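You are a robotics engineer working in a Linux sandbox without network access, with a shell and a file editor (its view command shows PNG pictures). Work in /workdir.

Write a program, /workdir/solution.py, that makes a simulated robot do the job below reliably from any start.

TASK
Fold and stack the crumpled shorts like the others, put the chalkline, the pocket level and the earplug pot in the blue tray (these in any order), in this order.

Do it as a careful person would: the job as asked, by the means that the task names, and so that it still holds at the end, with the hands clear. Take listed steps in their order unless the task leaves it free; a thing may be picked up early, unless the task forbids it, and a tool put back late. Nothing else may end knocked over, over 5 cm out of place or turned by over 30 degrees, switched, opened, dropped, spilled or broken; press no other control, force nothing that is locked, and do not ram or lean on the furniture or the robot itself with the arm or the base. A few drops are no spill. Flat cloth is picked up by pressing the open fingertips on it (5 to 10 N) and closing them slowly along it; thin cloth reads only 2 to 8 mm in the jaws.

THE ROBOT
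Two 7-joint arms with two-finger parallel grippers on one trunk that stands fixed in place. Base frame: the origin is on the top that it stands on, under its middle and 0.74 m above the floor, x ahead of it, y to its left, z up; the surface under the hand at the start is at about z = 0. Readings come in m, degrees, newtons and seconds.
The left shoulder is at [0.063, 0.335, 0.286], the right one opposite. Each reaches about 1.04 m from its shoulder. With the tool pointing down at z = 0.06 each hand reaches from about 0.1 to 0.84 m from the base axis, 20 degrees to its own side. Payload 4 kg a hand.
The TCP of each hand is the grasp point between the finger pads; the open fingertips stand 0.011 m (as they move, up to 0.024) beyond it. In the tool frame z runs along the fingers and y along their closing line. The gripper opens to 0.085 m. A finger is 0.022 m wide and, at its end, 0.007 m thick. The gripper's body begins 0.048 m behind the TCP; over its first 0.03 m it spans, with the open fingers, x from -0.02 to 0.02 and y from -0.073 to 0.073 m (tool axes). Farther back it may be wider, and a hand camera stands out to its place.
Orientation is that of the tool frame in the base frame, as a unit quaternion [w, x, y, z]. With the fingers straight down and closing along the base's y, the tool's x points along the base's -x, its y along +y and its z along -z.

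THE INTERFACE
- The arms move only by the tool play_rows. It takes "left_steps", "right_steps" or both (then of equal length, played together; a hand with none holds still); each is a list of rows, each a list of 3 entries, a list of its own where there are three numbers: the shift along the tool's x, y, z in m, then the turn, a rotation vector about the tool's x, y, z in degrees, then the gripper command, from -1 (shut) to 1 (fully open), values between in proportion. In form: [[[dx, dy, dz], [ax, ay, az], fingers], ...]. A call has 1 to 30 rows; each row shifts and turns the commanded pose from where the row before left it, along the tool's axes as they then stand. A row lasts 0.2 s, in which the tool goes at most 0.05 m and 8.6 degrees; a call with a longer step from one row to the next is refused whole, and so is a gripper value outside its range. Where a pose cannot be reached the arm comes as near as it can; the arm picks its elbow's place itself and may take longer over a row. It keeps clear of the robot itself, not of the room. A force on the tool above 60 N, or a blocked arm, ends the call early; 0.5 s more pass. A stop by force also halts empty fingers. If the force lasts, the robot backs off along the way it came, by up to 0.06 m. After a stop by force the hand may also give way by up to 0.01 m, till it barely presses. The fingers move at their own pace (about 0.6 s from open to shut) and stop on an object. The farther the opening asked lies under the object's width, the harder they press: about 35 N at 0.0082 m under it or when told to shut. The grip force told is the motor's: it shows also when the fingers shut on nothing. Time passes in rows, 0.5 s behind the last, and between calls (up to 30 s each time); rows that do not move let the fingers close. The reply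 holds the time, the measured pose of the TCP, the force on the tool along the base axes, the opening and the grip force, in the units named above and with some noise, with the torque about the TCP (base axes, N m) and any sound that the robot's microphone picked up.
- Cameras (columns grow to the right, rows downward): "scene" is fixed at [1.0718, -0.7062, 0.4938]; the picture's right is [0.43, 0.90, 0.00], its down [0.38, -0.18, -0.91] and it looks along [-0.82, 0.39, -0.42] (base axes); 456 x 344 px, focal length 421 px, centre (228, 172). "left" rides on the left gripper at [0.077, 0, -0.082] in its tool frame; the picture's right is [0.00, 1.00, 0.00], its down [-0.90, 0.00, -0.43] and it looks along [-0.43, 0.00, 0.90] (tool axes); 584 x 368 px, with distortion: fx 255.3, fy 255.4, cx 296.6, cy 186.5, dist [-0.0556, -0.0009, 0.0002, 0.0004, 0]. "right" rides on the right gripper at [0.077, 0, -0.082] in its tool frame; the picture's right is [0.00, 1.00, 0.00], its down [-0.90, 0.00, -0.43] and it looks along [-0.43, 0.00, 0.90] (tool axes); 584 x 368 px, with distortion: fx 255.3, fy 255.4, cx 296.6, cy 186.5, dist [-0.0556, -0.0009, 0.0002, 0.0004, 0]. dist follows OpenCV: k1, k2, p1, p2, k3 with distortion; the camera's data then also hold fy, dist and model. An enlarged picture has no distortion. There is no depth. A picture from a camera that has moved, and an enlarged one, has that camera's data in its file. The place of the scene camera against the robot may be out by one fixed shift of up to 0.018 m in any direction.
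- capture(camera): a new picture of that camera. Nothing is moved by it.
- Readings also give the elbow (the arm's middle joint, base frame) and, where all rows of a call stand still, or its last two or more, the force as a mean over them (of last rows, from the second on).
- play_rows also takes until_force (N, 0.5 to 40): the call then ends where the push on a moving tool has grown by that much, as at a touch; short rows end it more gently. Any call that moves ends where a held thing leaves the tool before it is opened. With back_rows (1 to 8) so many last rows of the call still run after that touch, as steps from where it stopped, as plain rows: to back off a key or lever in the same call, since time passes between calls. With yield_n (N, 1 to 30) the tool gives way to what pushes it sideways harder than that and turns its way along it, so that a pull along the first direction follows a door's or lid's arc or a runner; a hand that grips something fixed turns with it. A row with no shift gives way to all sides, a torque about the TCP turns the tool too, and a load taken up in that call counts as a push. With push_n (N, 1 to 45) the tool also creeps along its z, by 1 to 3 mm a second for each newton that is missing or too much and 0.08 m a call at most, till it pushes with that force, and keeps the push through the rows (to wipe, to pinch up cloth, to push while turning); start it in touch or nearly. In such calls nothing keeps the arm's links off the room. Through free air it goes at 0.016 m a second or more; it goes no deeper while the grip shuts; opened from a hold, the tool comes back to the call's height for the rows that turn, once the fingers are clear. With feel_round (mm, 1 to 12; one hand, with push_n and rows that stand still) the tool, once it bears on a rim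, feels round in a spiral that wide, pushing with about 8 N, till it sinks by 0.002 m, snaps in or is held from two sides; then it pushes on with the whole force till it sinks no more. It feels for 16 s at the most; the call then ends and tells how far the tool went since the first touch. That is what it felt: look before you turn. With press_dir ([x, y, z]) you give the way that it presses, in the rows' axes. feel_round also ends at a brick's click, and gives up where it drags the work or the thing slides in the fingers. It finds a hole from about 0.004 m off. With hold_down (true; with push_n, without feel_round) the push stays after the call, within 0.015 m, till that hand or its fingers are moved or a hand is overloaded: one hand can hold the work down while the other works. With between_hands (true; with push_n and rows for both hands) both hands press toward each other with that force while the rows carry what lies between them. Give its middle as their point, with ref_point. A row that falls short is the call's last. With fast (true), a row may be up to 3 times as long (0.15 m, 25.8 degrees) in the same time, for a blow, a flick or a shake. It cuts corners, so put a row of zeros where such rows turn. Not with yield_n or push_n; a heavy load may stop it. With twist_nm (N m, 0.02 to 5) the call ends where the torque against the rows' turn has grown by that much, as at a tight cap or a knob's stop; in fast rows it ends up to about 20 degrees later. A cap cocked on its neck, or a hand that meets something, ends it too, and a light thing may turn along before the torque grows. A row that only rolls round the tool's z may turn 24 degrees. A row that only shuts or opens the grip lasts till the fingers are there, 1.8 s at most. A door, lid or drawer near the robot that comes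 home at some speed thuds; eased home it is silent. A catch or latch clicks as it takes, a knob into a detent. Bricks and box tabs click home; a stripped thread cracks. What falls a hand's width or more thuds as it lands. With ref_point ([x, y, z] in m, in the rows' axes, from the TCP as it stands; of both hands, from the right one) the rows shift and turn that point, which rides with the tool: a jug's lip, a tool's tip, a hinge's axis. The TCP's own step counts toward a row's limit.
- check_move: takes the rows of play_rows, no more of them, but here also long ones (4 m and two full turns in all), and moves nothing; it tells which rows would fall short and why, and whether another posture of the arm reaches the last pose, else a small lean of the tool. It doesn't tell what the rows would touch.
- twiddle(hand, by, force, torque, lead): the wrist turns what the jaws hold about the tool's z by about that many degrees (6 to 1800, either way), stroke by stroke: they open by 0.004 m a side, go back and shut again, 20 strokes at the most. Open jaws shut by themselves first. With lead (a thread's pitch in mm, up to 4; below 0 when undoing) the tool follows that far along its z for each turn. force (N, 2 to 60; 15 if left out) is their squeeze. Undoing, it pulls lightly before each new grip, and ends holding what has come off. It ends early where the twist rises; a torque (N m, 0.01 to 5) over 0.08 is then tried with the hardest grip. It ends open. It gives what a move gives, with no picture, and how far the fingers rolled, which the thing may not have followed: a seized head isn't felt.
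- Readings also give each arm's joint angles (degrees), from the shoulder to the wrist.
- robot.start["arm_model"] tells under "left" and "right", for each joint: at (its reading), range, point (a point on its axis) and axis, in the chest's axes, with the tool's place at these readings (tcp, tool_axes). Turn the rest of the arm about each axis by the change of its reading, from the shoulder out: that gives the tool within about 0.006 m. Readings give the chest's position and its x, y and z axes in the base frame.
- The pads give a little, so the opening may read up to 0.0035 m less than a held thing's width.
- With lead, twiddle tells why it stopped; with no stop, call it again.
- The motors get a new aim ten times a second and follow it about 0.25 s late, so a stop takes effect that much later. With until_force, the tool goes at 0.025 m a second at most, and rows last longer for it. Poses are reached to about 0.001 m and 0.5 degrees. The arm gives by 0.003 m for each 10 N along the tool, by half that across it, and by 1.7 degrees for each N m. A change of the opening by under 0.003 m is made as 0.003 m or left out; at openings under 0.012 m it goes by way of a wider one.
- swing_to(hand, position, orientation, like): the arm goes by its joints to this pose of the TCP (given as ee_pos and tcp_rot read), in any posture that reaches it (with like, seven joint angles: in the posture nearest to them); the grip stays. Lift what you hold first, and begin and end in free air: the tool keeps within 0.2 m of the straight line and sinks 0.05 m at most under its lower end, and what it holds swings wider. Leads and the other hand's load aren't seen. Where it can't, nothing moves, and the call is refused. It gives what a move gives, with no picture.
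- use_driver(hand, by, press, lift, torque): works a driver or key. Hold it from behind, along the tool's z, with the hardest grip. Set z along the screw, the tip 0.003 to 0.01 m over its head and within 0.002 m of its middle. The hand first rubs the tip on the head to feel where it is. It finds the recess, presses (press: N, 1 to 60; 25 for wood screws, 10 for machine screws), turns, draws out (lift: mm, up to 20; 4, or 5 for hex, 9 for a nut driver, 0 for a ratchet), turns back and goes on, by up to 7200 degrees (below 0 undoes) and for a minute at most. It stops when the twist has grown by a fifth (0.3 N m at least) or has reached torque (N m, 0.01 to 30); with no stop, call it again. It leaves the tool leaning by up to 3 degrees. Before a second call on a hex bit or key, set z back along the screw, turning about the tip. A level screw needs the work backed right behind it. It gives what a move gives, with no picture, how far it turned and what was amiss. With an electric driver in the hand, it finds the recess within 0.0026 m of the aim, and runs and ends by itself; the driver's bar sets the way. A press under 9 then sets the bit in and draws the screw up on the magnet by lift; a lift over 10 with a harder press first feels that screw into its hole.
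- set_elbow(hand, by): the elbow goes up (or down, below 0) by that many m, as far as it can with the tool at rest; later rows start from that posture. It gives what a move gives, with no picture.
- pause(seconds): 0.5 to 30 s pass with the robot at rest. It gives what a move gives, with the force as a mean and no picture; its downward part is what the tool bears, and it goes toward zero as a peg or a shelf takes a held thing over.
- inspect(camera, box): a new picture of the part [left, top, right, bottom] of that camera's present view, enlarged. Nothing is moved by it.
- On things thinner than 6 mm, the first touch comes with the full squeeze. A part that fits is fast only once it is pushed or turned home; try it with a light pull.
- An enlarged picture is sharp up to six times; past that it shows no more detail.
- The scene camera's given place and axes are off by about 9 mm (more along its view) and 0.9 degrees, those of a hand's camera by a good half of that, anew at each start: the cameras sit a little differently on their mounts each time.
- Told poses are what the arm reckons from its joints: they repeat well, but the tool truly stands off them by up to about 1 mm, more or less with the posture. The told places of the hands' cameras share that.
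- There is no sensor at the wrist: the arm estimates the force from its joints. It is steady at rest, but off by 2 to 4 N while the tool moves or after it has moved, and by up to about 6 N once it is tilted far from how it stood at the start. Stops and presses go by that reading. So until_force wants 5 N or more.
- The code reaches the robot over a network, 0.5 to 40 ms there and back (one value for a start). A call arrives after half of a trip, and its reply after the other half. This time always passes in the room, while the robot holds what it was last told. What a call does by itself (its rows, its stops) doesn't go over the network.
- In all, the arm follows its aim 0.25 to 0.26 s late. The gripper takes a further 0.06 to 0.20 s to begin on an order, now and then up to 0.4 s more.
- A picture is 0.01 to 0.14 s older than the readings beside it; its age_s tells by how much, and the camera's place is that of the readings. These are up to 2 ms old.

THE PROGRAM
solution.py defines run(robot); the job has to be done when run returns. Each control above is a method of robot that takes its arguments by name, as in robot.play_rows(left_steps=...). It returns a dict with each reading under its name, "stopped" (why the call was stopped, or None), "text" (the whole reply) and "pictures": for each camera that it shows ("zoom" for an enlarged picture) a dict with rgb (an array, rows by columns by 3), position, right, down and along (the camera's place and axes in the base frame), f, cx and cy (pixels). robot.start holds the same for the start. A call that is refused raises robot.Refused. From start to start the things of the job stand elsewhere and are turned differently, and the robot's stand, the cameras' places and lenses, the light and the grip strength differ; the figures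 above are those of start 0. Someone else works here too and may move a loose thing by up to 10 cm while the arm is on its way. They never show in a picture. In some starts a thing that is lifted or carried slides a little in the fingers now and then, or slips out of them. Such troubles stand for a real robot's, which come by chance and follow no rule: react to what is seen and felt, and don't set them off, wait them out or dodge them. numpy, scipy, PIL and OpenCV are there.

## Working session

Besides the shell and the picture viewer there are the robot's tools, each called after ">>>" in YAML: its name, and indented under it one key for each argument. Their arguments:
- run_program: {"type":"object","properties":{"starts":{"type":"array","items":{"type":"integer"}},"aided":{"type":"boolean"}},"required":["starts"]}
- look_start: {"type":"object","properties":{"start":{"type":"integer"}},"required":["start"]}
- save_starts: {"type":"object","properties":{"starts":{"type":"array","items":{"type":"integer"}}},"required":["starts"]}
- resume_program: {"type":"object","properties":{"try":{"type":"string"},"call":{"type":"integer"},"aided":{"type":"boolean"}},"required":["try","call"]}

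Start 0 reads:
time: 0.0
left_ee_pos: [0.4593, -0.0004, 0.3721]
left_tcp_rot: [0.0, 0.001, 1.0, -0.001]
left_ft_force: [0.0, 0.0, 0.0]
left_wrist_torque: [0.0, 0.0, 0.0]
left_width: 0.0853
left_grip_force: 0.0
left_joint angles: [31.0, 30.3, -17.3, 55.2, 8.6, 95.6, 134.9]
left_elbow: [0.2439, 0.226, 0.65]
right_ee_pos: [0.4959, -0.5912, 0.2661]
right_tcp_rot: [0.0, 0.0, 1.0, 0.0]
right_ft_force: [0.0, 0.0, 0.0]
right_wrist_torque: [0.0, 0.0, 0.0]
right_width: 0.0853
right_grip_force: 0.1
right_joint angles: [-11.9, 30.8, 32.8, 76.4, -16.5, 77.5, -135.6]
right_elbow: [0.272, -0.3808, 0.6461]
chest position: [0.0002, -0.0002, 0.2858]
chest axes: [[1.0, 0.0, 0.0], [0.0, 1.0, 0.0], [0.0, 0.0, 1.0]]
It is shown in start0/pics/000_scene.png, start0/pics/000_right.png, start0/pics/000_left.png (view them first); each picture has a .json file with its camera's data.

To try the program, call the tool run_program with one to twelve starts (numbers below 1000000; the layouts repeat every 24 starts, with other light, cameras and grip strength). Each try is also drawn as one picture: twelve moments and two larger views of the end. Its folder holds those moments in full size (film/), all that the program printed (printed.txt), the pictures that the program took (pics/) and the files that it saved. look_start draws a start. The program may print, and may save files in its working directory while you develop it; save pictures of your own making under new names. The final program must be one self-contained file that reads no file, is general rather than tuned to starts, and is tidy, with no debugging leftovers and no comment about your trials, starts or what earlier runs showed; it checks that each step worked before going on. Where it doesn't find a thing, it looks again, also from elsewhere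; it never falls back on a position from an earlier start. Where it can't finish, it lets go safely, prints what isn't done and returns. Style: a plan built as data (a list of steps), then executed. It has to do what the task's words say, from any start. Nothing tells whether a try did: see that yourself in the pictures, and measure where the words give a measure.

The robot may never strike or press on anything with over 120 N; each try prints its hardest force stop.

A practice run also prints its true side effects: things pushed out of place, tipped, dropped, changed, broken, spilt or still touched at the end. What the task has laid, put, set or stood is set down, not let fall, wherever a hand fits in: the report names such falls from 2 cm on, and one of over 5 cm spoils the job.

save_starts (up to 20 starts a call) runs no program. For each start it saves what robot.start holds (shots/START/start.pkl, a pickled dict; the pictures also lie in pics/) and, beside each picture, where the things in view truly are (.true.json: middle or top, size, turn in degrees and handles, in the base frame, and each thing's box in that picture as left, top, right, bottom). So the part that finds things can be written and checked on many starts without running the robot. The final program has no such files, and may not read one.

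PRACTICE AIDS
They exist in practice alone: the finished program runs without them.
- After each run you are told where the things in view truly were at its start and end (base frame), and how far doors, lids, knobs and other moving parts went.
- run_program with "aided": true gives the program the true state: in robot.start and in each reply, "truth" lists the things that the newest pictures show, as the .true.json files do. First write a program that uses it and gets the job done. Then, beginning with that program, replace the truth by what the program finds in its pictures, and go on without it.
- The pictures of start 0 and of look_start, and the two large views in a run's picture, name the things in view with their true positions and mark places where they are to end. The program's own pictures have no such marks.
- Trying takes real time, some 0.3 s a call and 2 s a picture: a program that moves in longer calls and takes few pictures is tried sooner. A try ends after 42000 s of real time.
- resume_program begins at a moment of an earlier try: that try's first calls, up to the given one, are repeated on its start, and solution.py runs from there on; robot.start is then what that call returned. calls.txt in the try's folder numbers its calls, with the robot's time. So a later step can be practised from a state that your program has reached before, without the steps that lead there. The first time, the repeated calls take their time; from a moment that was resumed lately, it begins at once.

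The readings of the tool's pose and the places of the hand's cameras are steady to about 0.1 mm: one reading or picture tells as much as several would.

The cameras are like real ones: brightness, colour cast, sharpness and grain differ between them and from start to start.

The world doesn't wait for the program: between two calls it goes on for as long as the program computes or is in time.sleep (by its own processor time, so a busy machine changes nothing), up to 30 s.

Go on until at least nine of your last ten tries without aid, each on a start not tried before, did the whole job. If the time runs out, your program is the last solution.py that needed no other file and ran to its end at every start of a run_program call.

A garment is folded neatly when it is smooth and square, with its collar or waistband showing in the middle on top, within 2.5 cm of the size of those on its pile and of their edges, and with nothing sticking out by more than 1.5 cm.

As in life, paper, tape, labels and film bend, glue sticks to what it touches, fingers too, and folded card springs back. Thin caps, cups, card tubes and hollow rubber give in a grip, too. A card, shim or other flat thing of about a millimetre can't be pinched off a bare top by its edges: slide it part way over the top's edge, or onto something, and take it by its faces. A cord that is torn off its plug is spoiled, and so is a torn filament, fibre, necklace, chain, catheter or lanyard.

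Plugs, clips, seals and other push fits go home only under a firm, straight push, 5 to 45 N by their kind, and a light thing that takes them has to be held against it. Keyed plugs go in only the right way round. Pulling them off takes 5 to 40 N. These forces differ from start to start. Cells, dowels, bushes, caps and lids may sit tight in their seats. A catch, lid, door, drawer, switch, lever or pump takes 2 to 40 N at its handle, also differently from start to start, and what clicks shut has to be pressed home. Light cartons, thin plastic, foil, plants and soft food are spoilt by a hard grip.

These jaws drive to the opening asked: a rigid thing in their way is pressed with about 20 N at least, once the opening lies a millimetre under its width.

```bash
cd /workdir; ls -laR . | head -50; cat start0/pics/*.json; nproc; free -g; python3 -c "import cv2, scipy, numpy; print(cv2.__version__, scipy.__version__, numpy.__version__)"; pip list 2>/dev/null
```

```text
.:
total 16
drwxr-xr-x  4 agent agent 4096 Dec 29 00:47 .
drwxr-xr-x 22 root  root  4096 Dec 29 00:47 ..
drwxr-xr-x  2 agent agent 4096 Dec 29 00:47 pics
drwxr-xr-x  3 agent agent 4096 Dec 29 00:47 start0

./pics:
total 8
drwxr-xr-x 2 agent agent 4096 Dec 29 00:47 .
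drwxr-xr-x 4 agent agent 4096 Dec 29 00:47 ..

./start0:
total 12
drwxr-xr-x 3 agent agent 4096 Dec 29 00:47 .
drwxr-xr-x 4 agent agent 4096 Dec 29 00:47 ..
drwxr-xr-x 2 agent agent 4096 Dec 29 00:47 pics

./start0/pics:
total 776
drwxr-xr-x 2 agent agent   4096 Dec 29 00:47 .
drwxr-xr-x 3 agent agent   4096 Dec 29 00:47 ..
-rw-r--r-- 1 agent agent    269 Jan  1  1970 000_left.json
-rw-r--r-- 1 agent agent 272008 Jan  1  1970 000_left.png
-rw-r--r-- 1 agent agent    275 Jan  1  1970 000_right.json
-rw-r--r-- 1 agent agent 259632 Jan  1  1970 000_right.png
-rw-r--r-- 1 agent agent    194 Jan  1  1970 000_scene.json
-rw-r--r-- 1 agent agent 235564 Jan  1  1970 000_scene.png
{"position": [0.3815, 0.0003, 0.454], "right": [0.0023, 1.0, 0.0013], "down": [0.9028, -0.0026, 0.43], "along": [0.43, 0.0001, -0.9028], "f": 255.3, "cx": 296.6, "cy": 186.5, "fy": 255.4, "dist": [-0.0556, -0.0009, 0.0002, 0.0004, 0], "model": "radial", "age_s": 0.035}{"position": [0.4183, -0.5917, 0.3477], "right": [0.0008, 1.0, 0.0018], "down": [0.9025, -0.0015, 0.4307], "along": [0.4307, 0.0013, -0.9025], "f": 255.3, "cx": 296.6, "cy": 186.5, "fy": 255.4, "dist": [-0.0556, -0.0009, 0.0002, 0.0004, 0], "model": "radial", "age_s": 0.047}{"position": [1.0718, -0.7062, 0.4938], "right": [0.432, 0.9019, 0.0], "down": [0.382, -0.183, -0.9059], "along": [-0.817, 0.3913, -0.4236], "f": 420.8, "cx": 228.0, "cy": 172.0, "age_s": 0.113}2
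               total        used        free      shared  buff/cache   available
Mem:               3           0           3           0           0           3
Swap:              0           0           0
4.12.0 1.16.1 2.3.5
```

View /workdir/start0/pics/000_scene.png

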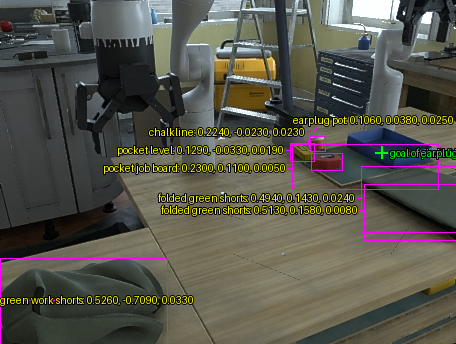

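View /workdir/start0/pics/000_left.png

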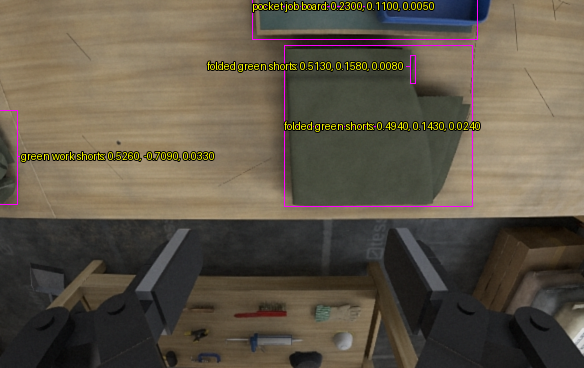

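View /workdir/start0/pics/000_right.png

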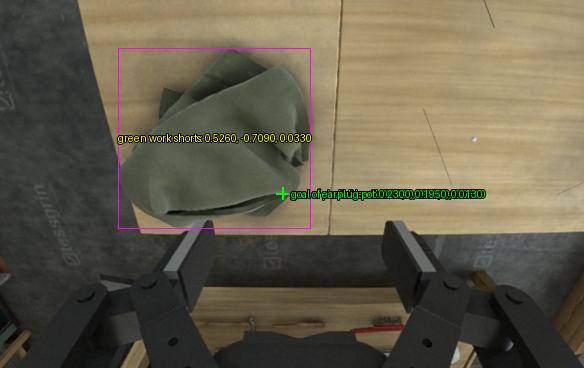

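>>> save_starts:
  starts: [0,1,2,3,4,5,6,7,8,9,10,11]

```text
shots/0: start.pkl, pics/000_scene.true.json, pics/000_right.true.json, pics/000_left.true.json
shots/1: start.pkl, pics/000_scene.true.json, pics/000_right.true.json, pics/000_left.true.json
shots/2: start.pkl, pics/000_scene.true.json, pics/000_right.true.json, pics/000_left.true.json
shots/3: start.pkl, pics/000_scene.true.json, pics/000_right.true.json, pics/000_left.true.json
shots/4: start.pkl, pics/000_scene.true.json, pics/000_right.true.json, pics/000_left.true.json
shots/5: start.pkl, pics/000_scene.true.json, pics/000_right.true.json, pics/000_left.true.json
shots/6: start.pkl, pics/000_scene.true.json, pics/000_right.true.json, pics/000_left.true.json
shots/7: start.pkl, pics/000_scene.true.json, pics/000_right.true.json, pics/000_left.true.json
shots/8: start.pkl, pics/000_scene.true.json, pics/000_right.true.json, pics/000_left.true.json
shots/9: start.pkl, pics/000_scene.true.json, pics/000_right.true.json, pics/000_left.true.json
shots/10: start.pkl, pics/000_scene.true.json, pics/000_right.true.json, pics/000_left.true.json
shots/11: start.pkl, pics/000_scene.true.json, pics/000_right.true.json, pics/000_left.true.json
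```

>>> look_start:
  start: 1

```text
time: 0.0
left_ee_pos: [0.4594, -0.0299, 0.3721]
left_tcp_rot: [0.0, -0.001, 1.0, 0.0]
left_ft_force: [0.0, 0.0, 0.0]
left_wrist_torque: [0.0, 0.0, 0.0]
left_width: 0.0853
left_grip_force: 0.1
left_joint angles: [36.7, 33.1, -11.9, 49.9, 6.5, 97.5, 134.2]
left_elbow: [0.2459, 0.198, 0.6391]
right_ee_pos: [0.3947, -0.5127, 0.2913]
right_tcp_rot: [0.001, 0.0, 1.0, 0.0]
right_ft_force: [0.0, 0.0, 0.0]
right_wrist_torque: [0.0, 0.0, 0.0]
right_width: 0.0853
right_grip_force: 0.0
right_joint angles: [-1.3, 12.0, 34.2, 97.7, -7.1, 72.4, -143.0]
right_elbow: [0.1511, -0.338, 0.697]
chest position: [-0.0, -0.0001, 0.2859]
chest axes: [[1.0, 0.0004, 0.0], [-0.0004, 1.0, 0.0], [0.0, 0.0, 1.0]]
pictures: runs/002_start1/pics/000_scene.png, runs/002_start1/pics/000_right.png, runs/002_start1/pics/000_left.png
```

```bash
cd /workdir; ls shots/0 shots/0/pics; cat shots/0/pics/*.true.json; python3 -c "
import pickle
d=pickle.load(open('shots/0/start.pkl','rb'))
for k,v in d.items():
    if k=='pictures':
        for c,p in v.items(): print(c,{a:(b if a!='rgb' else b.shape) for a,b in p.items()})
    else: print(k,v)
"
```

```text
shots/0:
pics
start.pkl

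shots/0/pics:
000_left.json
000_left.png
000_left.true.json
000_right.json
000_right.png
000_right.true.json
000_scene.json
000_scene.png
000_scene.true.json
{"time_s": 0.0, "things": [{"name": "green work shorts", "centre": [0.526, -0.709, 0.033], "corners": [[0.396, -0.679, 0.01], [0.523, -0.836, 0.001], [0.635, -0.645, 0.011], [0.506, -0.575, 0.007]], "top_z": 0.123, "own_corners": [[0.578, -0.705, 0.001], [0.543, -0.591, 0.001], [0.435, -0.606, 0.003], [0.447, -0.757, 0.003]], "lies_open": 0.18, "neck": [0.49, -0.638, 0.001], "box": [-17, 110, 17, 204]}, {"name": "chalkline", "centre": [0.224, -0.023, 0.023], "size": [0.082, 0.05, 0.028], "yaw": -97.0, "tilt": 0, "foot_top_z": [0.009, 0.037]}, {"name": "blue tray", "top": [0.23, 0.195, 0.013], "size": [0.18, 0.14], "yaw": 0.0}, {"name": "pocket level", "centre": [0.129, -0.033, 0.019], "size": [0.09, 0.032, 0.02], "yaw": 173.0, "tilt": 0, "foot_top_z": [0.009, 0.029]}, {"name": "earplug pot", "centre": [0.106, 0.038, 0.025], "size": [0.042, 0.042, 0.04], "yaw": 72.0, "tilt": 20, "foot_top_z": [-0.003, 0.053]}, {"name": "folded green shorts", "centre": [0.494, 0.143, 0.024], "size": [0.317, 0.278, 0.016], "yaw": 91.0, "tilt": 0, "foot_top_z": [0.016, 0.032], "box": [284, 45, 472, 206]}, {"name": "folded green shorts", "centre": [0.513, 0.158, 0.008], "size": [0.317, 0.278, 0.016], "yaw": 89.0, "tilt": 0, "foot_top_z": [-0.003, 0.018], "box": [410, 55, 415, 83]}, {"name": "pocket job board", "centre": [0.23, 0.11, 0.005], "size": [0.22, 0.34, 0.009], "yaw": 0.0, "tilt": 0, "foot_top_z": [0.0, 0.009], "box": [252, -28, 477, 39]}]}{"time_s": 0.0, "things": [{"name": "green work shorts", "centre": [0.526, -0.709, 0.033], "corners": [[0.396, -0.679, 0.01], [0.523, -0.836, 0.001], [0.635, -0.645, 0.011], [0.506, -0.575, 0.007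]], "top_z": 0.123, "own_corners": [[0.578, -0.705, 0.001], [0.543, -0.591, 0.001], [0.435, -0.606, 0.003], [0.447, -0.757, 0.003]], "lies_open": 0.18, "neck": [0.49, -0.638, 0.001], "box": [118, 48, 310, 228]}, {"name": "chalkline", "centre": [0.224, -0.023, 0.023], "size": [0.082, 0.05, 0.028], "yaw": -97.0, "tilt": 0, "foot_top_z": [0.009, 0.037]}, {"name": "blue tray", "top": [0.23, 0.195, 0.013], "size": [0.18, 0.14], "yaw": 0.0}, {"name": "pocket level", "centre": [0.129, -0.033, 0.019], "size": [0.09, 0.032, 0.02], "yaw": 173.0, "tilt": 0, "foot_top_z": [0.009, 0.029]}, {"name": "earplug pot", "centre": [0.106, 0.038, 0.025], "size": [0.042, 0.042, 0.04], "yaw": 72.0, "tilt": 20, "foot_top_z": [-0.003, 0.053]}, {"name": "folded green shorts", "centre": [0.494, 0.143, 0.024], "size": [0.317, 0.278, 0.016], "yaw": 91.0, "tilt": 0, "foot_top_z": [0.016, 0.032]}, {"name": "folded green shorts", "centre": [0.513, 0.158, 0.008], "size": [0.317, 0.278, 0.016], "yaw": 89.0, "tilt": 0, "foot_top_z": [-0.003, 0.018]}, {"name": "pocket job board", "centre": [0.23, 0.11, 0.005], "size": [0.22, 0.34, 0.009], "yaw": 0.0, "tilt": 0, "foot_top_z": [0.0, 0.009]}]}{"time_s": 0.0, "things": [{"name": "green work shorts", "centre": [0.526, -0.709, 0.033], "corners": [[0.396, -0.679, 0.01], [0.523, -0.836, 0.001], [0.635, -0.645, 0.011], [0.506, -0.575, 0.007]], "top_z": 0.123, "own_corners": [[0.578, -0.705, 0.001], [0.543, -0.591, 0.001], [0.435, -0.606, 0.003], [0.447, -0.757, 0.003]], "lies_open": 0.18, "neck": [0.49, -0.638, 0.001], "box": [0, 258, 167, 344]}, {"name": "chalkline", "centre": [0.224, -0.023, 0.023], "size": [0.082, 0.05, 0.028], "yaw": -97.0, "tilt": 0, "foot_top_z": [0.009, 0.037], "box": [311, 153, 342, 170]}, {"name": "blue tray", "top": [0.23, 0.195, 0.013], "size":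 [0.18, 0.14], "yaw": 0.0}, {"name": "pocket level", "centre": [0.129, -0.033, 0.019], "size": [0.09, 0.032, 0.02], "yaw": 173.0, "tilt": 0, "foot_top_z": [0.009, 0.029], "box": [290, 143, 314, 161]}, {"name": "earplug pot", "centre": [0.106, 0.038, 0.025], "size": [0.042, 0.042, 0.04], "yaw": 72.0, "tilt": 20, "foot_top_z": [-0.003, 0.053], "box": [310, 136, 325, 151]}, {"name": "folded green shorts", "centre": [0.494, 0.143, 0.024], "size": [0.317, 0.278, 0.016], "yaw": 91.0, "tilt": 0, "foot_top_z": [0.016, 0.032], "box": [361, 166, 456, 232]}, {"name": "folded green shorts", "centre": [0.513, 0.158, 0.008], "size": [0.317, 0.278, 0.016], "yaw": 89.0, "tilt": 0, "foot_top_z": [-0.003, 0.018], "box": [364, 184, 456, 240]}, {"name": "pocket job board", "centre": [0.23, 0.11, 0.005], "size": [0.22, 0.34, 0.009], "yaw": 0.0, "tilt": 0, "foot_top_z": [0.0, 0.009], "box": [292, 144, 438, 189]}]}stopped None
text time: 0.0
left_ee_pos: [0.4593, -0.0004, 0.3721]
left_tcp_rot: [0.0, 0.001, 1.0, -0.001]
left_ft_force: [0.0, 0.0, 0.0]
left_wrist_torque: [0.0, 0.0, 0.0]
left_width: 0.0853
left_grip_force: 0.0
left_joint angles: [31.0, 30.3, -17.3, 55.2, 8.6, 95.6, 134.9]
left_elbow: [0.2439, 0.226, 0.65]
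right_ee_pos: [0.4959, -0.5912, 0.2661]
right_tcp_rot: [0.0, 0.0, 1.0, 0.0]
right_ft_force: [0.0, 0.0, 0.0]
right_wrist_torque: [0.0, 0.0, 0.0]
right_width: 0.0853
right_grip_force: 0.1
right_joint angles: [-11.9, 30.8, 32.8, 76.4, -16.5, 77.5, -135.6]
right_elbow: [0.272, -0.3808, 0.6461]
chest position: [0.0002, -0.0002, 0.2858]
chest axes: [[1.0, 0.0, 0.0], [0.0, 1.0, 0.0], [0.0, 0.0, 1.0]]
time 0.0
left_ee_pos [0.4593, -0.0004, 0.3721]
left_tcp_rot [0.0, 0.001, 1.0, -0.001]
left_ft_force [0.0, 0.0, 0.0]
left_wrist_torque [0.0, 0.0, 0.0]
left_width 0.0853
left_grip_force 0.0
left_joint angles [31.0, 30.3, -17.3, 55.2, 8.6, 95.6, 134.9]
left_elbow [0.2439, 0.226, 0.65]
right_ee_pos [0.4959, -0.5912, 0.2661]
right_tcp_rot [0.0, 0.0, 1.0, 0.0]
right_ft_force [0.0, 0.0, 0.0]
right_wrist_torque [0.0, 0.0, 0.0]
right_width 0.0853
right_grip_force 0.1
right_joint angles [-11.9, 30.8, 32.8, 76.4, -16.5, 77.5, -135.6]
right_elbow [0.272, -0.3808, 0.6461]
chest position [0.0002, -0.0002, 0.2858]
chest axes [[1.0, 0.0, 0.0], [0.0, 1.0, 0.0], [0.0, 0.0, 1.0]]
scene {'position': array([ 1.0718, -0.7062,  0.4938]), 'right': array([0.432 , 0.9019, 0.    ]), 'down': array([ 0.382 , -0.183 , -0.9059]), 'along': array([-0.817 ,  0.3913, -0.4236]), 'f': 420.8, 'cx': 228.0, 'cy': 172.0, 'age_s': 0.113, 'rgb': (344, 456, 3)}
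right {'position': array([ 0.4183, -0.5917,  0.3477]), 'right': array([8.0e-04, 1.0e+00, 1.8e-03]), 'down': array([ 0.9025, -0.0015,  0.4307]), 'along': array([ 0.4307,  0.0013, -0.9025]), 'f': 255.3, 'cx': 296.6, 'cy': 186.5, 'fy': 255.4, 'dist': array([-0.0556, -0.0009,  0.0002,  0.0004,  0.    ]), 'model': 'radial', 'age_s': 0.047, 'rgb': (368, 584, 3)}
left {'position': array([3.815e-01, 3.000e-04, 4.540e-01]), 'right': array([0.0023, 1.    , 0.0013]), 'down': array([ 0.9028, -0.0026,  0.43  ]), 'along': array([ 4.300e-01,  1.000e-04, -9.028e-01]), 'f': 255.3, 'cx': 296.6, 'cy': 186.5, 'fy': 255.4, 'dist': array([-0.0556, -0.0009,  0.0002,  0.0004,  0.    ]), 'model': 'radial', 'age_s': 0.035, 'rgb': (368, 584, 3)}
arm_model {'left': {'at': [31.0, 30.32, -17.27, 55.17, 8.61, 95.55, 134.92], 'range': [[-175.0, 175.0], [-126.0, 126.0], [-175.0, 175.0], [2.0, 145.0], [-175.0, 175.0], [-117.0, 117.0], [-175.0, 175.0]], 'point': [[0.06, 0.33, -0.1283], [0.0628, 0.3346, 0.0], [0.1571, 0.2854, 0.1816], [0.2436, 0.2263, 0.3642], [0.3853, 0.0748, 0.3854], [0.4595, -0.0001, 0.3957], [0.4593, -0.0004, 0.2283]], 'axis': [[0.0, 0.0, -1.0], [0.5151, 0.8572, 0.0], [0.4327, -0.26, 0.8632], [0.7115, 0.6865, -0.1499], [0.7016, -0.706, 0.0972], [0.7094, 0.7048, -0.0009], [-0.0003, -0.0009, -1.0]], 'slides': [False, False, False, False, False, False, False], 'tcp': [0.4593, -0.0005, 0.0862], 'tool_axes': [[-1.0, 0.0018, 0.0003], [0.0018, 1.0, -0.0009], [-0.0003, -0.0009, -1.0]]}, 'right': {'at': [-11.85, 30.79, 32.77, 76.4, -16.48, 77.47, -135.57], 'range': [[-175.0, 175.0], [-126.0, 126.0], [-175.0, 175.0], [2.0, 145.0], [-175.0, 175.0], [-117.0, 117.0], [-175.0, 175.0]], 'point': [[0.06, -0.33, -0.1283], [0.0589, -0.3353, 0.0], [0.163, -0.3636, 0.1808], [0.2724, -0.3811, 0.3597], [0.4216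, -0.519, 0.3129], [0.4956, -0.5913, 0.2899], [0.4958, -0.5912, 0.1225]], 'axis': [[0.0, 0.0, 1.0], [0.2054, 0.9787, 0.0], [-0.501, 0.1051, -0.859], [0.6277, 0.7275, -0.277], [-0.6969, 0.6837, 0.2164], [0.7003, 0.7138, -0.0001], [-0.0004, 0.0005, 1.0]], 'slides': [False, False, False, False, False, False, False], 'tcp': [0.4958, -0.5913, -0.0196], 'tool_axes': [[-1.0, 0.0003, -0.0004], [0.0003, 1.0, -0.0005], [0.0004, -0.0005, -1.0]]}}
```

>>> save_starts:
  starts: [12,13,14,15,16,17,18,19,20,21,22,23]

```text
shots/12: start.pkl, pics/000_scene.true.json, pics/000_right.true.json, pics/000_left.true.json
shots/13: start.pkl, pics/000_scene.true.json, pics/000_right.true.json, pics/000_left.true.json
shots/14: start.pkl, pics/000_scene.true.json, pics/000_right.true.json, pics/000_left.true.json
shots/15: start.pkl, pics/000_scene.true.json, pics/000_right.true.json, pics/000_left.true.json
shots/16: start.pkl, pics/000_scene.true.json, pics/000_right.true.json, pics/000_left.true.json
shots/17: start.pkl, pics/000_scene.true.json, pics/000_right.true.json, pics/000_left.true.json
shots/18: start.pkl, pics/000_scene.true.json, pics/000_right.true.json, pics/000_left.true.json
shots/19: start.pkl, pics/000_scene.true.json, pics/000_right.true.json, pics/000_left.true.json
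shots/20: start.pkl, pics/000_scene.true.json, pics/000_right.true.json, pics/000_left.true.json
shots/21: start.pkl, pics/000_scene.true.json, pics/000_right.true.json, pics/000_left.true.json
shots/22: start.pkl, pics/000_scene.true.json, pics/000_right.true.json, pics/000_left.true.json
shots/23: start.pkl, pics/000_scene.true.json, pics/000_right.true.json, pics/000_left.true.json
```

```bash
cd /workdir; mkdir -p v; cat > mont.py <<'E'
import pickle, numpy as np, cv2, json
for g in range(4):
    rows=[]
    for s in range(g*6,g*6+6):
        d=pickle.load(open(f'shots/{s}/start.pkl','rb'))
        ims=[]
        for c in ['scene','right','left']:
            im=d['pictures'][c]['rgb']
            im=cv2.resize(im,(int(im.shape[1]*300/im.shape[0]),300),interpolation=cv2.INTER_AREA)
            ims.append(im)
        r=np.hstack(ims); r=np.ascontiguousarray(r)
        r=cv2.resize(r,(1350,300))
        cv2.putText(r,str(s),(5,25),0,0.9,(255,255,0),2)
        rows.append(r)
    cv2.imwrite(f'v/m{g}.png',np.vstack(rows)[:,:,::-1])
for s in range(24):
    d=pickle.load(open(f'shots/{s}/start.pkl','rb'))
    t=json.load(open(f'shots/{s}/pics/000_scene.true.json'))
    print('==',s,d['left_ee_pos'],d['right_ee_pos'],d['chest position'], np.round(d['pictures']['scene']['position'],2))
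    for x in t['things']:
        print('   ',x['name'],x.get('centre',x.get('top')),x.get('size'),x.get('yaw'),x.get('tilt'),x.get('foot_top_z',x.get('top_z')), x.get('lies_open',''))
E
python3 mont.py
```

```text
== 0 [0.4593, -0.0004, 0.3721] [0.4959, -0.5912, 0.2661] [0.0002, -0.0002, 0.2858] [ 1.07 -0.71  0.49]
    green work shorts [0.526, -0.709, 0.033] None None None 0.123 0.18
    chalkline [0.224, -0.023, 0.023] [0.082, 0.05, 0.028] -97.0 0 [0.009, 0.037] 
    blue tray [0.23, 0.195, 0.013] [0.18, 0.14] 0.0 None None 
    pocket level [0.129, -0.033, 0.019] [0.09, 0.032, 0.02] 173.0 0 [0.009, 0.029] 
    earplug pot [0.106, 0.038, 0.025] [0.042, 0.042, 0.04] 72.0 20 [-0.003, 0.053] 
    folded green shorts [0.494, 0.143, 0.024] [0.317, 0.278, 0.016] 91.0 0 [0.016, 0.032] 
    folded green shorts [0.513, 0.158, 0.008] [0.317, 0.278, 0.016] 89.0 0 [-0.003, 0.018] 
    pocket job board [0.23, 0.11, 0.005] [0.22, 0.34, 0.009] 0.0 0 [0.0, 0.009] 
== 1 [0.4594, -0.0299, 0.3721] [0.3947, -0.5127, 0.2913] [-0.0, -0.0001, 0.2859] [0.76 0.65 0.56]
    green work shorts [0.576, -0.66, 0.033] None None None 0.123 0.18
    chalkline [0.164, 0.099, 0.023] [0.082, 0.05, 0.028] 167.0 0 [0.009, 0.037] 
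    blue tray [0.269, 0.237, 0.013] [0.18, 0.14] 1.0 None None 
    pocket level [0.277, 0.002, 0.019] [0.09, 0.032, 0.02] 71.0 0 [0.009, 0.029] 
    earplug pot [0.201, -0.002, 0.029] [0.042, 0.042, 0.04] -107.0 0 [0.009, 0.049] 
    folded green shorts [0.544, 0.194, 0.024] [0.317, 0.278, 0.016] 91.0 0 [0.016, 0.032] 
    folded green shorts [0.563, 0.208, 0.008] [0.317, 0.278, 0.016] 89.0 0 [-0.003, 0.018] 
== 2 [0.4477, 0.1061, 0.3225] [0.4627, -0.2853, 0.3464] [0.0002, -0.0, 0.2857] [0.97 0.57 0.49]
    green work shorts [0.557, -0.561, 0.033] None None None 0.123 0.18
    chalkline [0.211, 0.199, 0.023] [0.082, 0.05, 0.028] 2.0 0 [0.009, 0.037] 
    blue tray [0.265, 0.331, 0.013] [0.18, 0.14] -4.0 None None 
    pocket level [0.254, 0.082, 0.019] [0.09, 0.032, 0.02] 32.0 0 [0.009, 0.029] 
    earplug pot [0.163, 0.108, 0.029] [0.042, 0.042, 0.04] 93.0 0 [0.009, 0.049] 
    folded green shorts [0.544, 0.294, 0.024] [0.317, 0.278, 0.016] 91.0 0 [0.016, 0.032] 
    folded green shorts [0.563, 0.308, 0.008] [0.317, 0.278, 0.016] 89.0 0 [-0.003, 0.018] 
    pocket job board [0.259, 0.246, 0.005] [0.22, 0.34, 0.009] -4.0 0 [0.0, 0.009] 
    blue tray [0.265, 0.331, 0.029] [0.19, 0.15, 0.04] -4.0 0 [0.009, 0.049] 
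== 3 [0.4546, -0.0674, 0.3719] [0.4071, -0.436, 0.3149] [-0.0002, 0.0001, 0.2857] [1.48 0.25 0.6 ]
    green work shorts [0.568, -0.73, 0.033] None None None 0.123 0.18
    chalkline [0.169, 0.01, 0.023] [0.082, 0.05, 0.028] 25.0 0 [0.009, 0.037] 
    blue tray [0.272, 0.138, 0.013] [0.18, 0.14] -1.0 None None 
    pocket level [0.216, -0.11, 0.019] [0.09, 0.032, 0.02] 117.0 0 [0.009, 0.029] 
    earplug pot [0.336, -0.033, 0.029] [0.042, 0.042, 0.04] -1.0 0 [0.009, 0.049] 
    folded green shorts [0.544, 0.1, 0.024] [0.317, 0.278, 0.016] 90.0 0 [0.016, 0.032] 
    folded green shorts [0.564, 0.114, 0.008] [0.317, 0.278, 0.016] 87.0 0 [-0.003, 0.018] 
    pocket job board [0.27, 0.053, 0.005] [0.22, 0.34, 0.009] -1.0 0 [0.0, 0.009] 
    blue tray [0.272, 0.138, 0.029] [0.19, 0.15, 0.04] -1.0 0 [0.009, 0.049] 
== 4 [0.4557, -0.0594, 0.3715] [0.3916, -0.6009, 0.3216] [0.0, -0.0001, 0.2858] [0.9  0.42 0.57]
    green work shorts [0.566, -0.799, 0.033] None None None 0.123 0.18
    chalkline [0.232, -0.094, 0.023] [0.082, 0.05, 0.028] 8.0 0 [0.009, 0.037] 
    blue tray [0.272, 0.042, 0.013] [0.18, 0.14] 2.0 None None 
    pocket level [0.254, -0.212, 0.019] [0.09, 0.032, 0.02] -82.0 0 [0.009, 0.029] 
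    earplug pot [0.318, -0.1, 0.029] [0.042, 0.042, 0.04] 151.0 0 [0.009, 0.049] 
    folded green shorts [0.544, -0.006, 0.024] [0.317, 0.278, 0.016] 91.0 0 [0.016, 0.032] 
    folded green shorts [0.563, 0.008, 0.008] [0.317, 0.278, 0.016] 89.0 0 [-0.003, 0.018] 
    pocket job board [0.274, -0.043, 0.005] [0.22, 0.34, 0.009] 2.0 0 [0.0, 0.009] 
    blue tray [0.272, 0.042, 0.029] [0.19, 0.15, 0.04] 2.0 0 [0.009, 0.049] 
== 5 [0.3654, 0.0899, 0.3682] [0.4823, -0.2506, 0.331] [-0.0, -0.0, 0.2857] [0.59 0.83 0.54]
    green work shorts [0.576, -0.529, 0.033] None None None 0.123 0.18
    chalkline [0.236, 0.243, 0.023] [0.082, 0.05, 0.028] -22.0 0 [0.009, 0.037] 
    blue tray [0.269, 0.374, 0.013] [0.18, 0.14] -5.0 None None 
    pocket level [0.177, 0.138, 0.019] [0.09, 0.032, 0.02] -171.0 0 [0.009, 0.029] 
    earplug pot [0.323, 0.199, 0.029] [0.042, 0.042, 0.04] -5.0 0 [0.009, 0.049] 
    pocket job board [0.262, 0.289, 0.005] [0.22, 0.34, 0.009] -5.0 0 [0.0, 0.009] 
    folded green shorts [0.544, 0.294, 0.024] [0.317, 0.278, 0.016] 91.0 0 [0.016, 0.032] 
== 6 [0.3623, 0.1007, 0.3573] [0.4753, -0.2634, 0.2796] [-0.0001, -0.0, 0.286] [1.18 0.02 0.6 ]
    green work shorts [0.561, -0.472, 0.033] None None None 0.123 0.18
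    chalkline [0.236, 0.21, 0.023] [0.082, 0.05, 0.028] 6.0 0 [0.009, 0.037] 
    blue tray [0.28, 0.345, 0.013] [0.18, 0.14] 0.0 None None 
    pocket level [0.179, 0.133, 0.019] [0.09, 0.032, 0.02] -158.0 0 [0.009, 0.029] 
    earplug pot [0.327, 0.192, 0.029] [0.042, 0.042, 0.04] 77.0 0 [0.009, 0.049] 
    pocket job board [0.28, 0.26, 0.005] [0.22, 0.34, 0.009] 0.0 0 [0.0, 0.009] 
    folded green shorts [0.544, 0.294, 0.024] [0.317, 0.278, 0.016] 91.0 0 [0.016, 0.032] 
    blue tray [0.28, 0.345, 0.029] [0.19, 0.15, 0.04] 0.0 0 [0.009, 0.049] 
    folded green shorts [0.563, 0.308, 0.008] [0.317, 0.278, 0.016] 89.0 0 [-0.003, 0.018] 
== 7 [0.431, 0.1601, 0.3661] [0.427, -0.1702, 0.3705] [-0.0001, 0.0001, 0.2858] [1.13 0.38 0.46]
    green work shorts [0.499, -0.502, 0.033] None None None 0.123 0.18
    chalkline [0.193, 0.239, 0.023] [0.082, 0.05, 0.028] -97.0 0 [0.009, 0.037] 
    blue tray [0.26, 0.388, 0.013] [0.18, 0.14] -3.0 None None 
    pocket level [0.219, 0.136, 0.019] [0.09, 0.032, 0.02] -141.0 0 [0.009, 0.029] 
    earplug pot [0.32, 0.215, 0.029] [0.042, 0.042, 0.04] -3.0 0 [0.009, 0.049] 
    folded green shorts [0.548, 0.335, 0.024] [0.317, 0.278, 0.016] 91.0 0 [0.016, 0.032] 
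    folded green shorts [0.567, 0.35, 0.008] [0.317, 0.278, 0.016] 88.0 0 [-0.003, 0.018] 
    pocket job board [0.256, 0.303, 0.005] [0.22, 0.34, 0.009] -3.0 0 [0.0, 0.009] 
    blue tray [0.26, 0.388, 0.029] [0.19, 0.15, 0.04] -3.0 0 [0.009, 0.049] 
== 8 [0.4572, -0.0547, 0.3727] [0.3801, -0.499, 0.3688] [0.0, 0.0001, 0.2858] [0.97 0.44 0.53]
    green work shorts [0.561, -0.752, 0.033] None None None 0.123 0.18
    chalkline [0.184, -0.01, 0.023] [0.082, 0.05, 0.028] -29.0 0 [0.009, 0.037] 
    blue tray [0.224, 0.144, 0.013] [0.18, 0.14] 10.0 None None 
    pocket level [0.289, -0.098, 0.019] [0.09, 0.032, 0.02] 137.0 0 [0.009, 0.029] 
    earplug pot [0.32, -0.011, 0.029] [0.042, 0.042, 0.04] 10.0 0 [0.009, 0.049] 
    folded green shorts [0.54, 0.101, 0.024] [0.317, 0.278, 0.016] 90.0 0 [0.016, 0.032] 
    folded green shorts [0.559, 0.115, 0.008] [0.317, 0.278, 0.016] 88.0 0 [-0.003, 0.018] 
    pocket job board [0.239, 0.061, 0.005] [0.22, 0.34, 0.009] 10.0 0 [0.0, 0.009] 
== 9 [0.5432, -0.0117, 0.2862] [0.3556, -0.5167, 0.3622] [0.0001, 0.0, 0.2857] [-0.61 -0.74  0.36]
    green work shorts [0.496, -0.781, 0.033] None None None 0.123 0.18
    chalkline [0.199, -0.014, 0.023] [0.082, 0.05, 0.028] 14.0 0 [0.009, 0.037] 
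    pocket level [0.196, -0.097, 0.019] [0.09, 0.032, 0.02] 18.0 0 [0.009, 0.029] 
    earplug pot [0.315, -0.033, 0.029] [0.042, 0.042, 0.04] 8.0 0 [0.009, 0.049] 
    folded green shorts [0.544, 0.093, 0.024] [0.317, 0.278, 0.016] 91.0 0 [0.016, 0.032] 
    folded green shorts [0.563, 0.108, 0.008] [0.317, 0.278, 0.016] 89.0 0 [-0.003, 0.018] 
    pocket job board [0.236, 0.042, 0.005] [0.22, 0.34, 0.009] 8.0 0 [0.0, 0.009] 
    blue tray [0.225, 0.126, 0.029] [0.19, 0.15, 0.04] 8.0 0 [0.009, 0.049] 
== 10 [0.4343, 0.1521, 0.305] [0.3694, -0.2736, 0.34] [0.0, 0.0001, 0.286] [ 1.02 -0.62  0.53]
    green work shorts [0.491, -0.586, 0.033] None None None 0.123 0.18
    chalkline [0.219, 0.193, 0.023] [0.082, 0.05, 0.028] 9.0 0 [0.009, 0.037] 
    blue tray [0.256, 0.33, 0.013] [0.18, 0.14] 3.0 None None 
    pocket level [0.214, 0.086, 0.019] [0.09, 0.032, 0.02] 64.0 0 [0.009, 0.029] 
    earplug pot [0.333, 0.163, 0.029] [0.042, 0.042, 0.04] 3.0 0 [0.009, 0.049] 
    folded green shorts [0.542, 0.288, 0.024] [0.317, 0.278, 0.016] 91.0 0 [0.016, 0.032] 
    folded green shorts [0.561, 0.303, 0.008] [0.317, 0.278, 0.016] 88.0 0 [-0.003, 0.018] 
    pocket job board [0.26, 0.245, 0.005] [0.22, 0.34, 0.009] 3.0 0 [0.0, 0.009] 
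    blue tray [0.256, 0.33, 0.029] [0.19, 0.15, 0.04] 3.0 0 [0.009, 0.049] 
== 11 [0.4597, -0.0034, 0.3728] [0.4581, -0.4794, 0.3593] [-0.0, 0.0, 0.2859] [0.79 0.58 0.4 ]
    green work shorts [0.581, -0.848, 0.033] None None None 0.123 0.18
    chalkline [0.236, -0.09, 0.023] [0.082, 0.05, 0.028] 6.0 0 [0.009, 0.037] 
    blue tray [0.28, 0.045, 0.013] [0.18, 0.14] 0.0 None None 
    pocket level [0.201, -0.208, 0.019] [0.09, 0.032, 0.02] 112.0 0 [0.009, 0.029] 
    earplug pot [0.319, -0.12, 0.029] [0.042, 0.042, 0.04] -178.0 0 [0.009, 0.049] 
    folded green shorts [0.544, -0.007, 0.024] [0.317, 0.278, 0.016] 91.0 0 [0.016, 0.032] 
    folded green shorts [0.563, 0.008, 0.008] [0.317, 0.278, 0.016] 89.0 0 [-0.003, 0.018] 
    blue tray [0.28, 0.045, 0.029] [0.19, 0.15, 0.04] 0.0 0 [0.009, 0.049] 
    pocket job board [0.28, -0.04, 0.005] [0.22, 0.34, 0.009] 0.0 0 [0.0, 0.009] 
== 12 [0.4422, 0.1271, 0.3166] [0.4958, -0.2234, 0.2883] [-0.0002, -0.0002, 0.2859] [0.54 1.25 0.49]
    green work shorts [0.519, -0.532, 0.033] None None None 0.123 0.18
    chalkline [0.163, 0.228, 0.023] [0.082, 0.05, 0.028] -96.0 0 [0.009, 0.037] 
    blue tray [0.245, 0.376, 0.013] [0.18, 0.14] 1.0 None None 
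    pocket level [0.237, 0.145, 0.019] [0.09, 0.032, 0.02] 103.0 0 [0.009, 0.029] 
    earplug pot [0.317, 0.207, 0.029] [0.042, 0.042, 0.04] 1.0 0 [0.009, 0.049] 
    folded green shorts [0.531, 0.21, 0.024] [0.317, 0.278, 0.016] 91.0 0 [0.016, 0.032] 
    folded green shorts [0.55, 0.225, 0.008] [0.317, 0.278, 0.016] 89.0 0 [-0.003, 0.018] 
    pocket job board [0.247, 0.291, 0.005] [0.22, 0.34, 0.009] 1.0 0 [0.0, 0.009] 
    blue tray [0.245, 0.376, 0.029] [0.19, 0.15, 0.04] 1.0 0 [0.009, 0.049] 
== 13 [0.3587, 0.1126, 0.3642] [0.459, -0.2901, 0.3408] [-0.0001, -0.0001, 0.2857] [ 1.09 -1.    0.73]
    green work shorts [0.559, -0.54, 0.033] None None None 0.123 0.18
    chalkline [0.305, 0.106, 0.023] [0.082, 0.05, 0.028] 63.0 0 [0.009, 0.037] 
    blue tray [0.28, 0.345, 0.013] [0.18, 0.14] 0.0 None None 
    pocket level [0.162, 0.129, 0.018] [0.09, 0.032, 0.02] -153.0 10 [0.0, 0.036] 
    earplug pot [0.331, 0.233, 0.029] [0.042, 0.042, 0.04] 4.0 0 [0.009, 0.049] 
    pocket job board [0.28, 0.26, 0.005] [0.22, 0.34, 0.009] 0.0 0 [0.0, 0.009] 
    blue tray [0.28, 0.345, 0.029] [0.19, 0.15, 0.04] 0.0 0 [0.009, 0.049] 
    folded green shorts [0.544, 0.294, 0.024] [0.317, 0.278, 0.016] 91.0 0 [0.016, 0.032] 
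    folded green shorts [0.563, 0.308, 0.008] [0.317, 0.278, 0.016] 89.0 0 [-0.003, 0.018] 
== 14 [0.4501, 0.0941, 0.3108] [0.4584, -0.2926, 0.2877] [0.0002, -0.0, 0.2857] [ 1.25 -0.08  0.39]
    green work shorts [0.558, -0.558, 0.033] None None None 0.123 0.18
    chalkline [0.165, 0.125, 0.023] [0.082, 0.05, 0.028] -58.0 14 [-0.001, 0.047] 
    blue tray [0.27, 0.369, 0.013] [0.18, 0.14] 2.0 None None 
    pocket level [0.308, 0.116, 0.019] [0.09, 0.032, 0.02] -100.0 0 [0.009, 0.029] 
    earplug pot [0.12, 0.201, 0.02] [0.042, 0.042, 0.04] 96.0 88 [-0.005, 0.046] 
    folded green shorts [0.544, 0.294, 0.024] [0.317, 0.278, 0.016] 91.0 0 [0.016, 0.032] 
    folded green shorts [0.563, 0.308, 0.008] [0.317, 0.278, 0.016] 89.0 0 [-0.003, 0.018] 
    pocket job board [0.272, 0.284, 0.005] [0.22, 0.34, 0.009] 2.0 0 [0.0, 0.009] 
    blue tray [0.27, 0.369, 0.029] [0.19, 0.15, 0.04] 2.0 0 [0.009, 0.049] 
== 15 [0.4379, 0.139, 0.3184] [0.3769, -0.2641, 0.3402] [-0.0002, 0.0001, 0.2858] [ 0.14 -1.02  0.53]
    green work shorts [0.489, -0.587, 0.033] None None None 0.123 0.18
    chalkline [0.215, 0.211, 0.023] [0.082, 0.05, 0.028] 10.0 0 [0.009, 0.037] 
    blue tray [0.249, 0.348, 0.013] [0.18, 0.14] 4.0 None None 
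    pocket level [0.262, 0.099, 0.019] [0.09, 0.032, 0.02] -115.0 0 [0.009, 0.029] 
    earplug pot [0.329, 0.183, 0.029] [0.042, 0.042, 0.04] 4.0 0 [0.009, 0.049] 
    folded green shorts [0.544, 0.293, 0.024] [0.317, 0.278, 0.016] 91.0 0 [0.016, 0.032] 
    folded green shorts [0.563, 0.308, 0.008] [0.317, 0.278, 0.016] 89.0 0 [-0.003, 0.018] 
    pocket job board [0.255, 0.264, 0.005] [0.22, 0.34, 0.009] 4.0 0 [0.0, 0.009] 
    blue tray [0.249, 0.348, 0.029] [0.19, 0.15, 0.04] 4.0 0 [0.009, 0.049] 
== 16 [0.4394, 0.1361, 0.2865] [0.4943, -0.2262, 0.2897] [-0.0001, -0.0001, 0.2858] [ 1.41 -0.62  0.64]
    green work shorts [0.495, -0.501, 0.033] None None None 0.123 0.18
    chalkline [0.225, 0.225, 0.023] [0.082, 0.05, 0.028] 10.0 0 [0.009, 0.037] 
    blue tray [0.26, 0.363, 0.013] [0.18, 0.14] 4.0 None None 
    pocket level [0.211, 0.135, 0.019] [0.09, 0.032, 0.02] -116.0 0 [0.009, 0.029] 
    earplug pot [0.315, 0.071, 0.02] [0.042, 0.042, 0.04] -177.0 88 [-0.01, 0.05] 
    folded green shorts [0.544, 0.294, 0.024] [0.317, 0.278, 0.016] 91.0 0 [0.016, 0.032] 
    folded green shorts [0.563, 0.308, 0.008] [0.317, 0.278, 0.016] 89.0 0 [-0.003, 0.018] 
    pocket job board [0.266, 0.278, 0.005] [0.22, 0.34, 0.009] 4.0 0 [0.0, 0.009] 
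    blue tray [0.26, 0.363, 0.029] [0.19, 0.15, 0.04] 4.0 0 [0.009, 0.049] 
== 17 [0.4372, 0.1423, 0.3315] [0.449, -0.3052, 0.3182] [-0.0001, 0.0002, 0.2857] [0.77 0.72 0.52]
    green work shorts [0.553, -0.565, 0.033] None None None 0.123 0.18
    chalkline [0.246, 0.201, 0.023] [0.082, 0.05, 0.028] 4.0 0 [0.009, 0.037] 
    blue tray [0.272, 0.324, 0.013] [0.18, 0.14] -2.0 None None 
    pocket level [0.261, 0.087, 0.019] [0.09, 0.032, 0.02] 172.0 0 [0.009, 0.029] 
    earplug pot [0.334, 0.152, 0.029] [0.042, 0.042, 0.04] -2.0 0 [0.009, 0.049] 
    folded green shorts [0.544, 0.294, 0.024] [0.317, 0.278, 0.016] 91.0 0 [0.016, 0.032] 
    folded green shorts [0.563, 0.308, 0.008] [0.317, 0.278, 0.016] 89.0 0 [-0.003, 0.018] 
    pocket job board [0.269, 0.239, 0.005] [0.22, 0.34, 0.009] -2.0 0 [0.0, 0.009] 
    blue tray [0.272, 0.324, 0.029] [0.19, 0.15, 0.04] -2.0 0 [0.009, 0.049] 
== 18 [0.459, -0.0297, 0.3719] [0.3962, -0.5855, 0.3076] [-0.0001, -0.0001, 0.2858] [ 1.19 -0.54  0.51]
    green work shorts [0.516, -0.754, 0.033] None None None 0.123 0.18
    chalkline [0.212, -0.005, 0.023] [0.082, 0.05, 0.028] 2.0 0 [0.009, 0.037] 
    blue tray [0.265, 0.127, 0.013] [0.18, 0.14] -4.0 None None 
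    pocket level [0.192, -0.108, 0.019] [0.09, 0.032, 0.02] 70.0 0 [0.009, 0.029] 
    earplug pot [0.321, -0.047, 0.029] [0.042, 0.042, 0.04] -4.0 0 [0.009, 0.049] 
    folded green shorts [0.544, 0.093, 0.024] [0.317, 0.278, 0.016] 91.0 0 [0.016, 0.032] 
    folded green shorts [0.563, 0.108, 0.008] [0.317, 0.278, 0.016] 89.0 0 [-0.003, 0.018] 
    pocket job board [0.259, 0.042, 0.005] [0.22, 0.34, 0.009] -4.0 0 [0.0, 0.009] 
    blue tray [0.265, 0.127, 0.029] [0.19, 0.15, 0.04] -4.0 0 [0.009, 0.049] 
== 19 [0.4591, -0.0293, 0.3716] [0.5336, -0.4775, 0.2814] [-0.0002, 0.0, 0.2857] [0.77 0.62 0.56]
    green work shorts [0.508, -0.572, 0.033] None None None 0.123 0.18
    chalkline [0.228, 0.105, 0.023] [0.082, 0.05, 0.028] 8.0 0 [0.009, 0.037] 
    blue tray [0.268, 0.241, 0.013] [0.18, 0.14] 2.0 None None 
    pocket level [0.153, 0.019, 0.017] [0.09, 0.032, 0.02] 136.0 10 [0.0, 0.034] 
    earplug pot [0.295, 0.016, 0.029] [0.042, 0.042, 0.04] 2.0 0 [0.009, 0.049] 
    folded green shorts [0.544, 0.194, 0.024] [0.317, 0.278, 0.016] 91.0 0 [0.016, 0.032] 
    folded green shorts [0.563, 0.208, 0.008] [0.317, 0.278, 0.016] 89.0 0 [-0.003, 0.018] 
== 20 [0.4513, 0.089, 0.2828] [0.3809, -0.2589, 0.3434] [-0.0001, -0.0002, 0.2859] [0.95 0.61 0.43]
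    green work shorts [0.521, -0.569, 0.033] None None None 0.123 0.18
    chalkline [0.229, 0.209, 0.023] [0.082, 0.05, 0.028] 9.0 0 [0.009, 0.037] 
    blue tray [0.266, 0.347, 0.013] [0.18, 0.14] 3.0 None None 
    pocket level [0.214, 0.089, 0.019] [0.09, 0.032, 0.02] -22.0 0 [0.009, 0.029] 
    earplug pot [0.321, 0.109, 0.029] [0.042, 0.042, 0.04] -145.0 0 [0.009, 0.049] 
    folded green shorts [0.544, 0.293, 0.024] [0.317, 0.278, 0.016] 91.0 0 [0.016, 0.032] 
    folded green shorts [0.563, 0.308, 0.008] [0.317, 0.278, 0.016] 89.0 0 [-0.003, 0.018] 
    pocket job board [0.271, 0.262, 0.005] [0.22, 0.34, 0.009] 3.0 0 [0.0, 0.009] 
    blue tray [0.266, 0.347, 0.029] [0.19, 0.15, 0.04] 3.0 0 [0.009, 0.049] 
== 21 [0.4592, -0.0296, 0.367] [0.3735, -0.504, 0.3263] [0.0, 0.0001, 0.2857] [-1.07 -0.42  0.7 ]
    green work shorts [0.397, -0.747, 0.033] None None None 0.123 0.18
    chalkline [0.136, 0.01, 0.023] [0.082, 0.05, 0.028] 6.0 0 [0.009, 0.037] 
    blue tray [0.18, 0.145, 0.013] [0.18, 0.14] 0.0 None None 
    pocket level [0.211, -0.118, 0.018] [0.09, 0.032, 0.02] -74.0 10 [0.0, 0.036] 
    earplug pot [0.216, -0.015, 0.029] [0.042, 0.042, 0.04] 172.0 0 [0.009, 0.049] 
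    folded green shorts [0.444, 0.093, 0.024] [0.317, 0.278, 0.016] 91.0 0 [0.016, 0.032] 
    folded green shorts [0.463, 0.108, 0.008] [0.317, 0.278, 0.016] 89.0 0 [-0.003, 0.018] 
== 22 [0.4534, -0.0793, 0.3379] [0.4128, -0.6291, 0.2667] [0.0001, 0.0, 0.2858] [0.84 0.54 0.42]
    green work shorts [0.504, -0.807, 0.033] None None None 0.123 0.18
    chalkline [0.105, -0.056, 0.021] [0.082, 0.05, 0.028] -158.0 10 [-0.002, 0.043] 
    blue tray [0.23, 0.095, 0.013] [0.18, 0.14] 0.0 None None 
    pocket level [0.136, -0.133, 0.019] [0.09, 0.032, 0.02] -174.0 0 [0.009, 0.029] 
    earplug pot [0.298, -0.075, 0.029] [0.042, 0.042, 0.04] 0.0 0 [0.009, 0.049] 
    folded green shorts [0.494, 0.044, 0.024] [0.317, 0.278, 0.016] 91.0 0 [0.016, 0.032] 
    folded green shorts [0.513, 0.058, 0.008] [0.317, 0.278, 0.016] 89.0 0 [-0.003, 0.018] 
    pocket job board [0.23, 0.01, 0.005] [0.22, 0.34, 0.009] 0.0 0 [0.0, 0.009] 
    blue tray [0.23, 0.095, 0.029] [0.19, 0.15, 0.04] 0.0 0 [0.009, 0.049] 
== 23 [0.3607, 0.1053, 0.3572] [0.3802, -0.2583, 0.3618] [0.0, 0.0002, 0.2859] [0.69 0.8  0.43]
    green work shorts [0.549, -0.578, 0.033] None None None 0.123 0.18
    chalkline [0.259, 0.177, 0.023] [0.082, 0.05, 0.028] 89.0 0 [0.009, 0.037] 
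    blue tray [0.266, 0.337, 0.013] [0.18, 0.14] 2.0 None None 
    pocket level [0.295, 0.085, 0.019] [0.09, 0.032, 0.02] 156.0 0 [0.009, 0.029] 
    earplug pot [0.34, 0.17, 0.029] [0.042, 0.042, 0.04] 2.0 0 [0.009, 0.049] 
    pocket job board [0.269, 0.252, 0.005] [0.22, 0.34, 0.009] 2.0 0 [0.0, 0.009] 
    blue tray [0.266, 0.337, 0.029] [0.19, 0.15, 0.04] 2.0 0 [0.009, 0.049] 
    folded green shorts [0.544, 0.293, 0.024] [0.317, 0.278, 0.016] 91.0 0 [0.016, 0.032] 
    folded green shorts [0.563, 0.308, 0.008] [0.317, 0.278, 0.016] 89.0 0 [-0.003, 0.018] 
```

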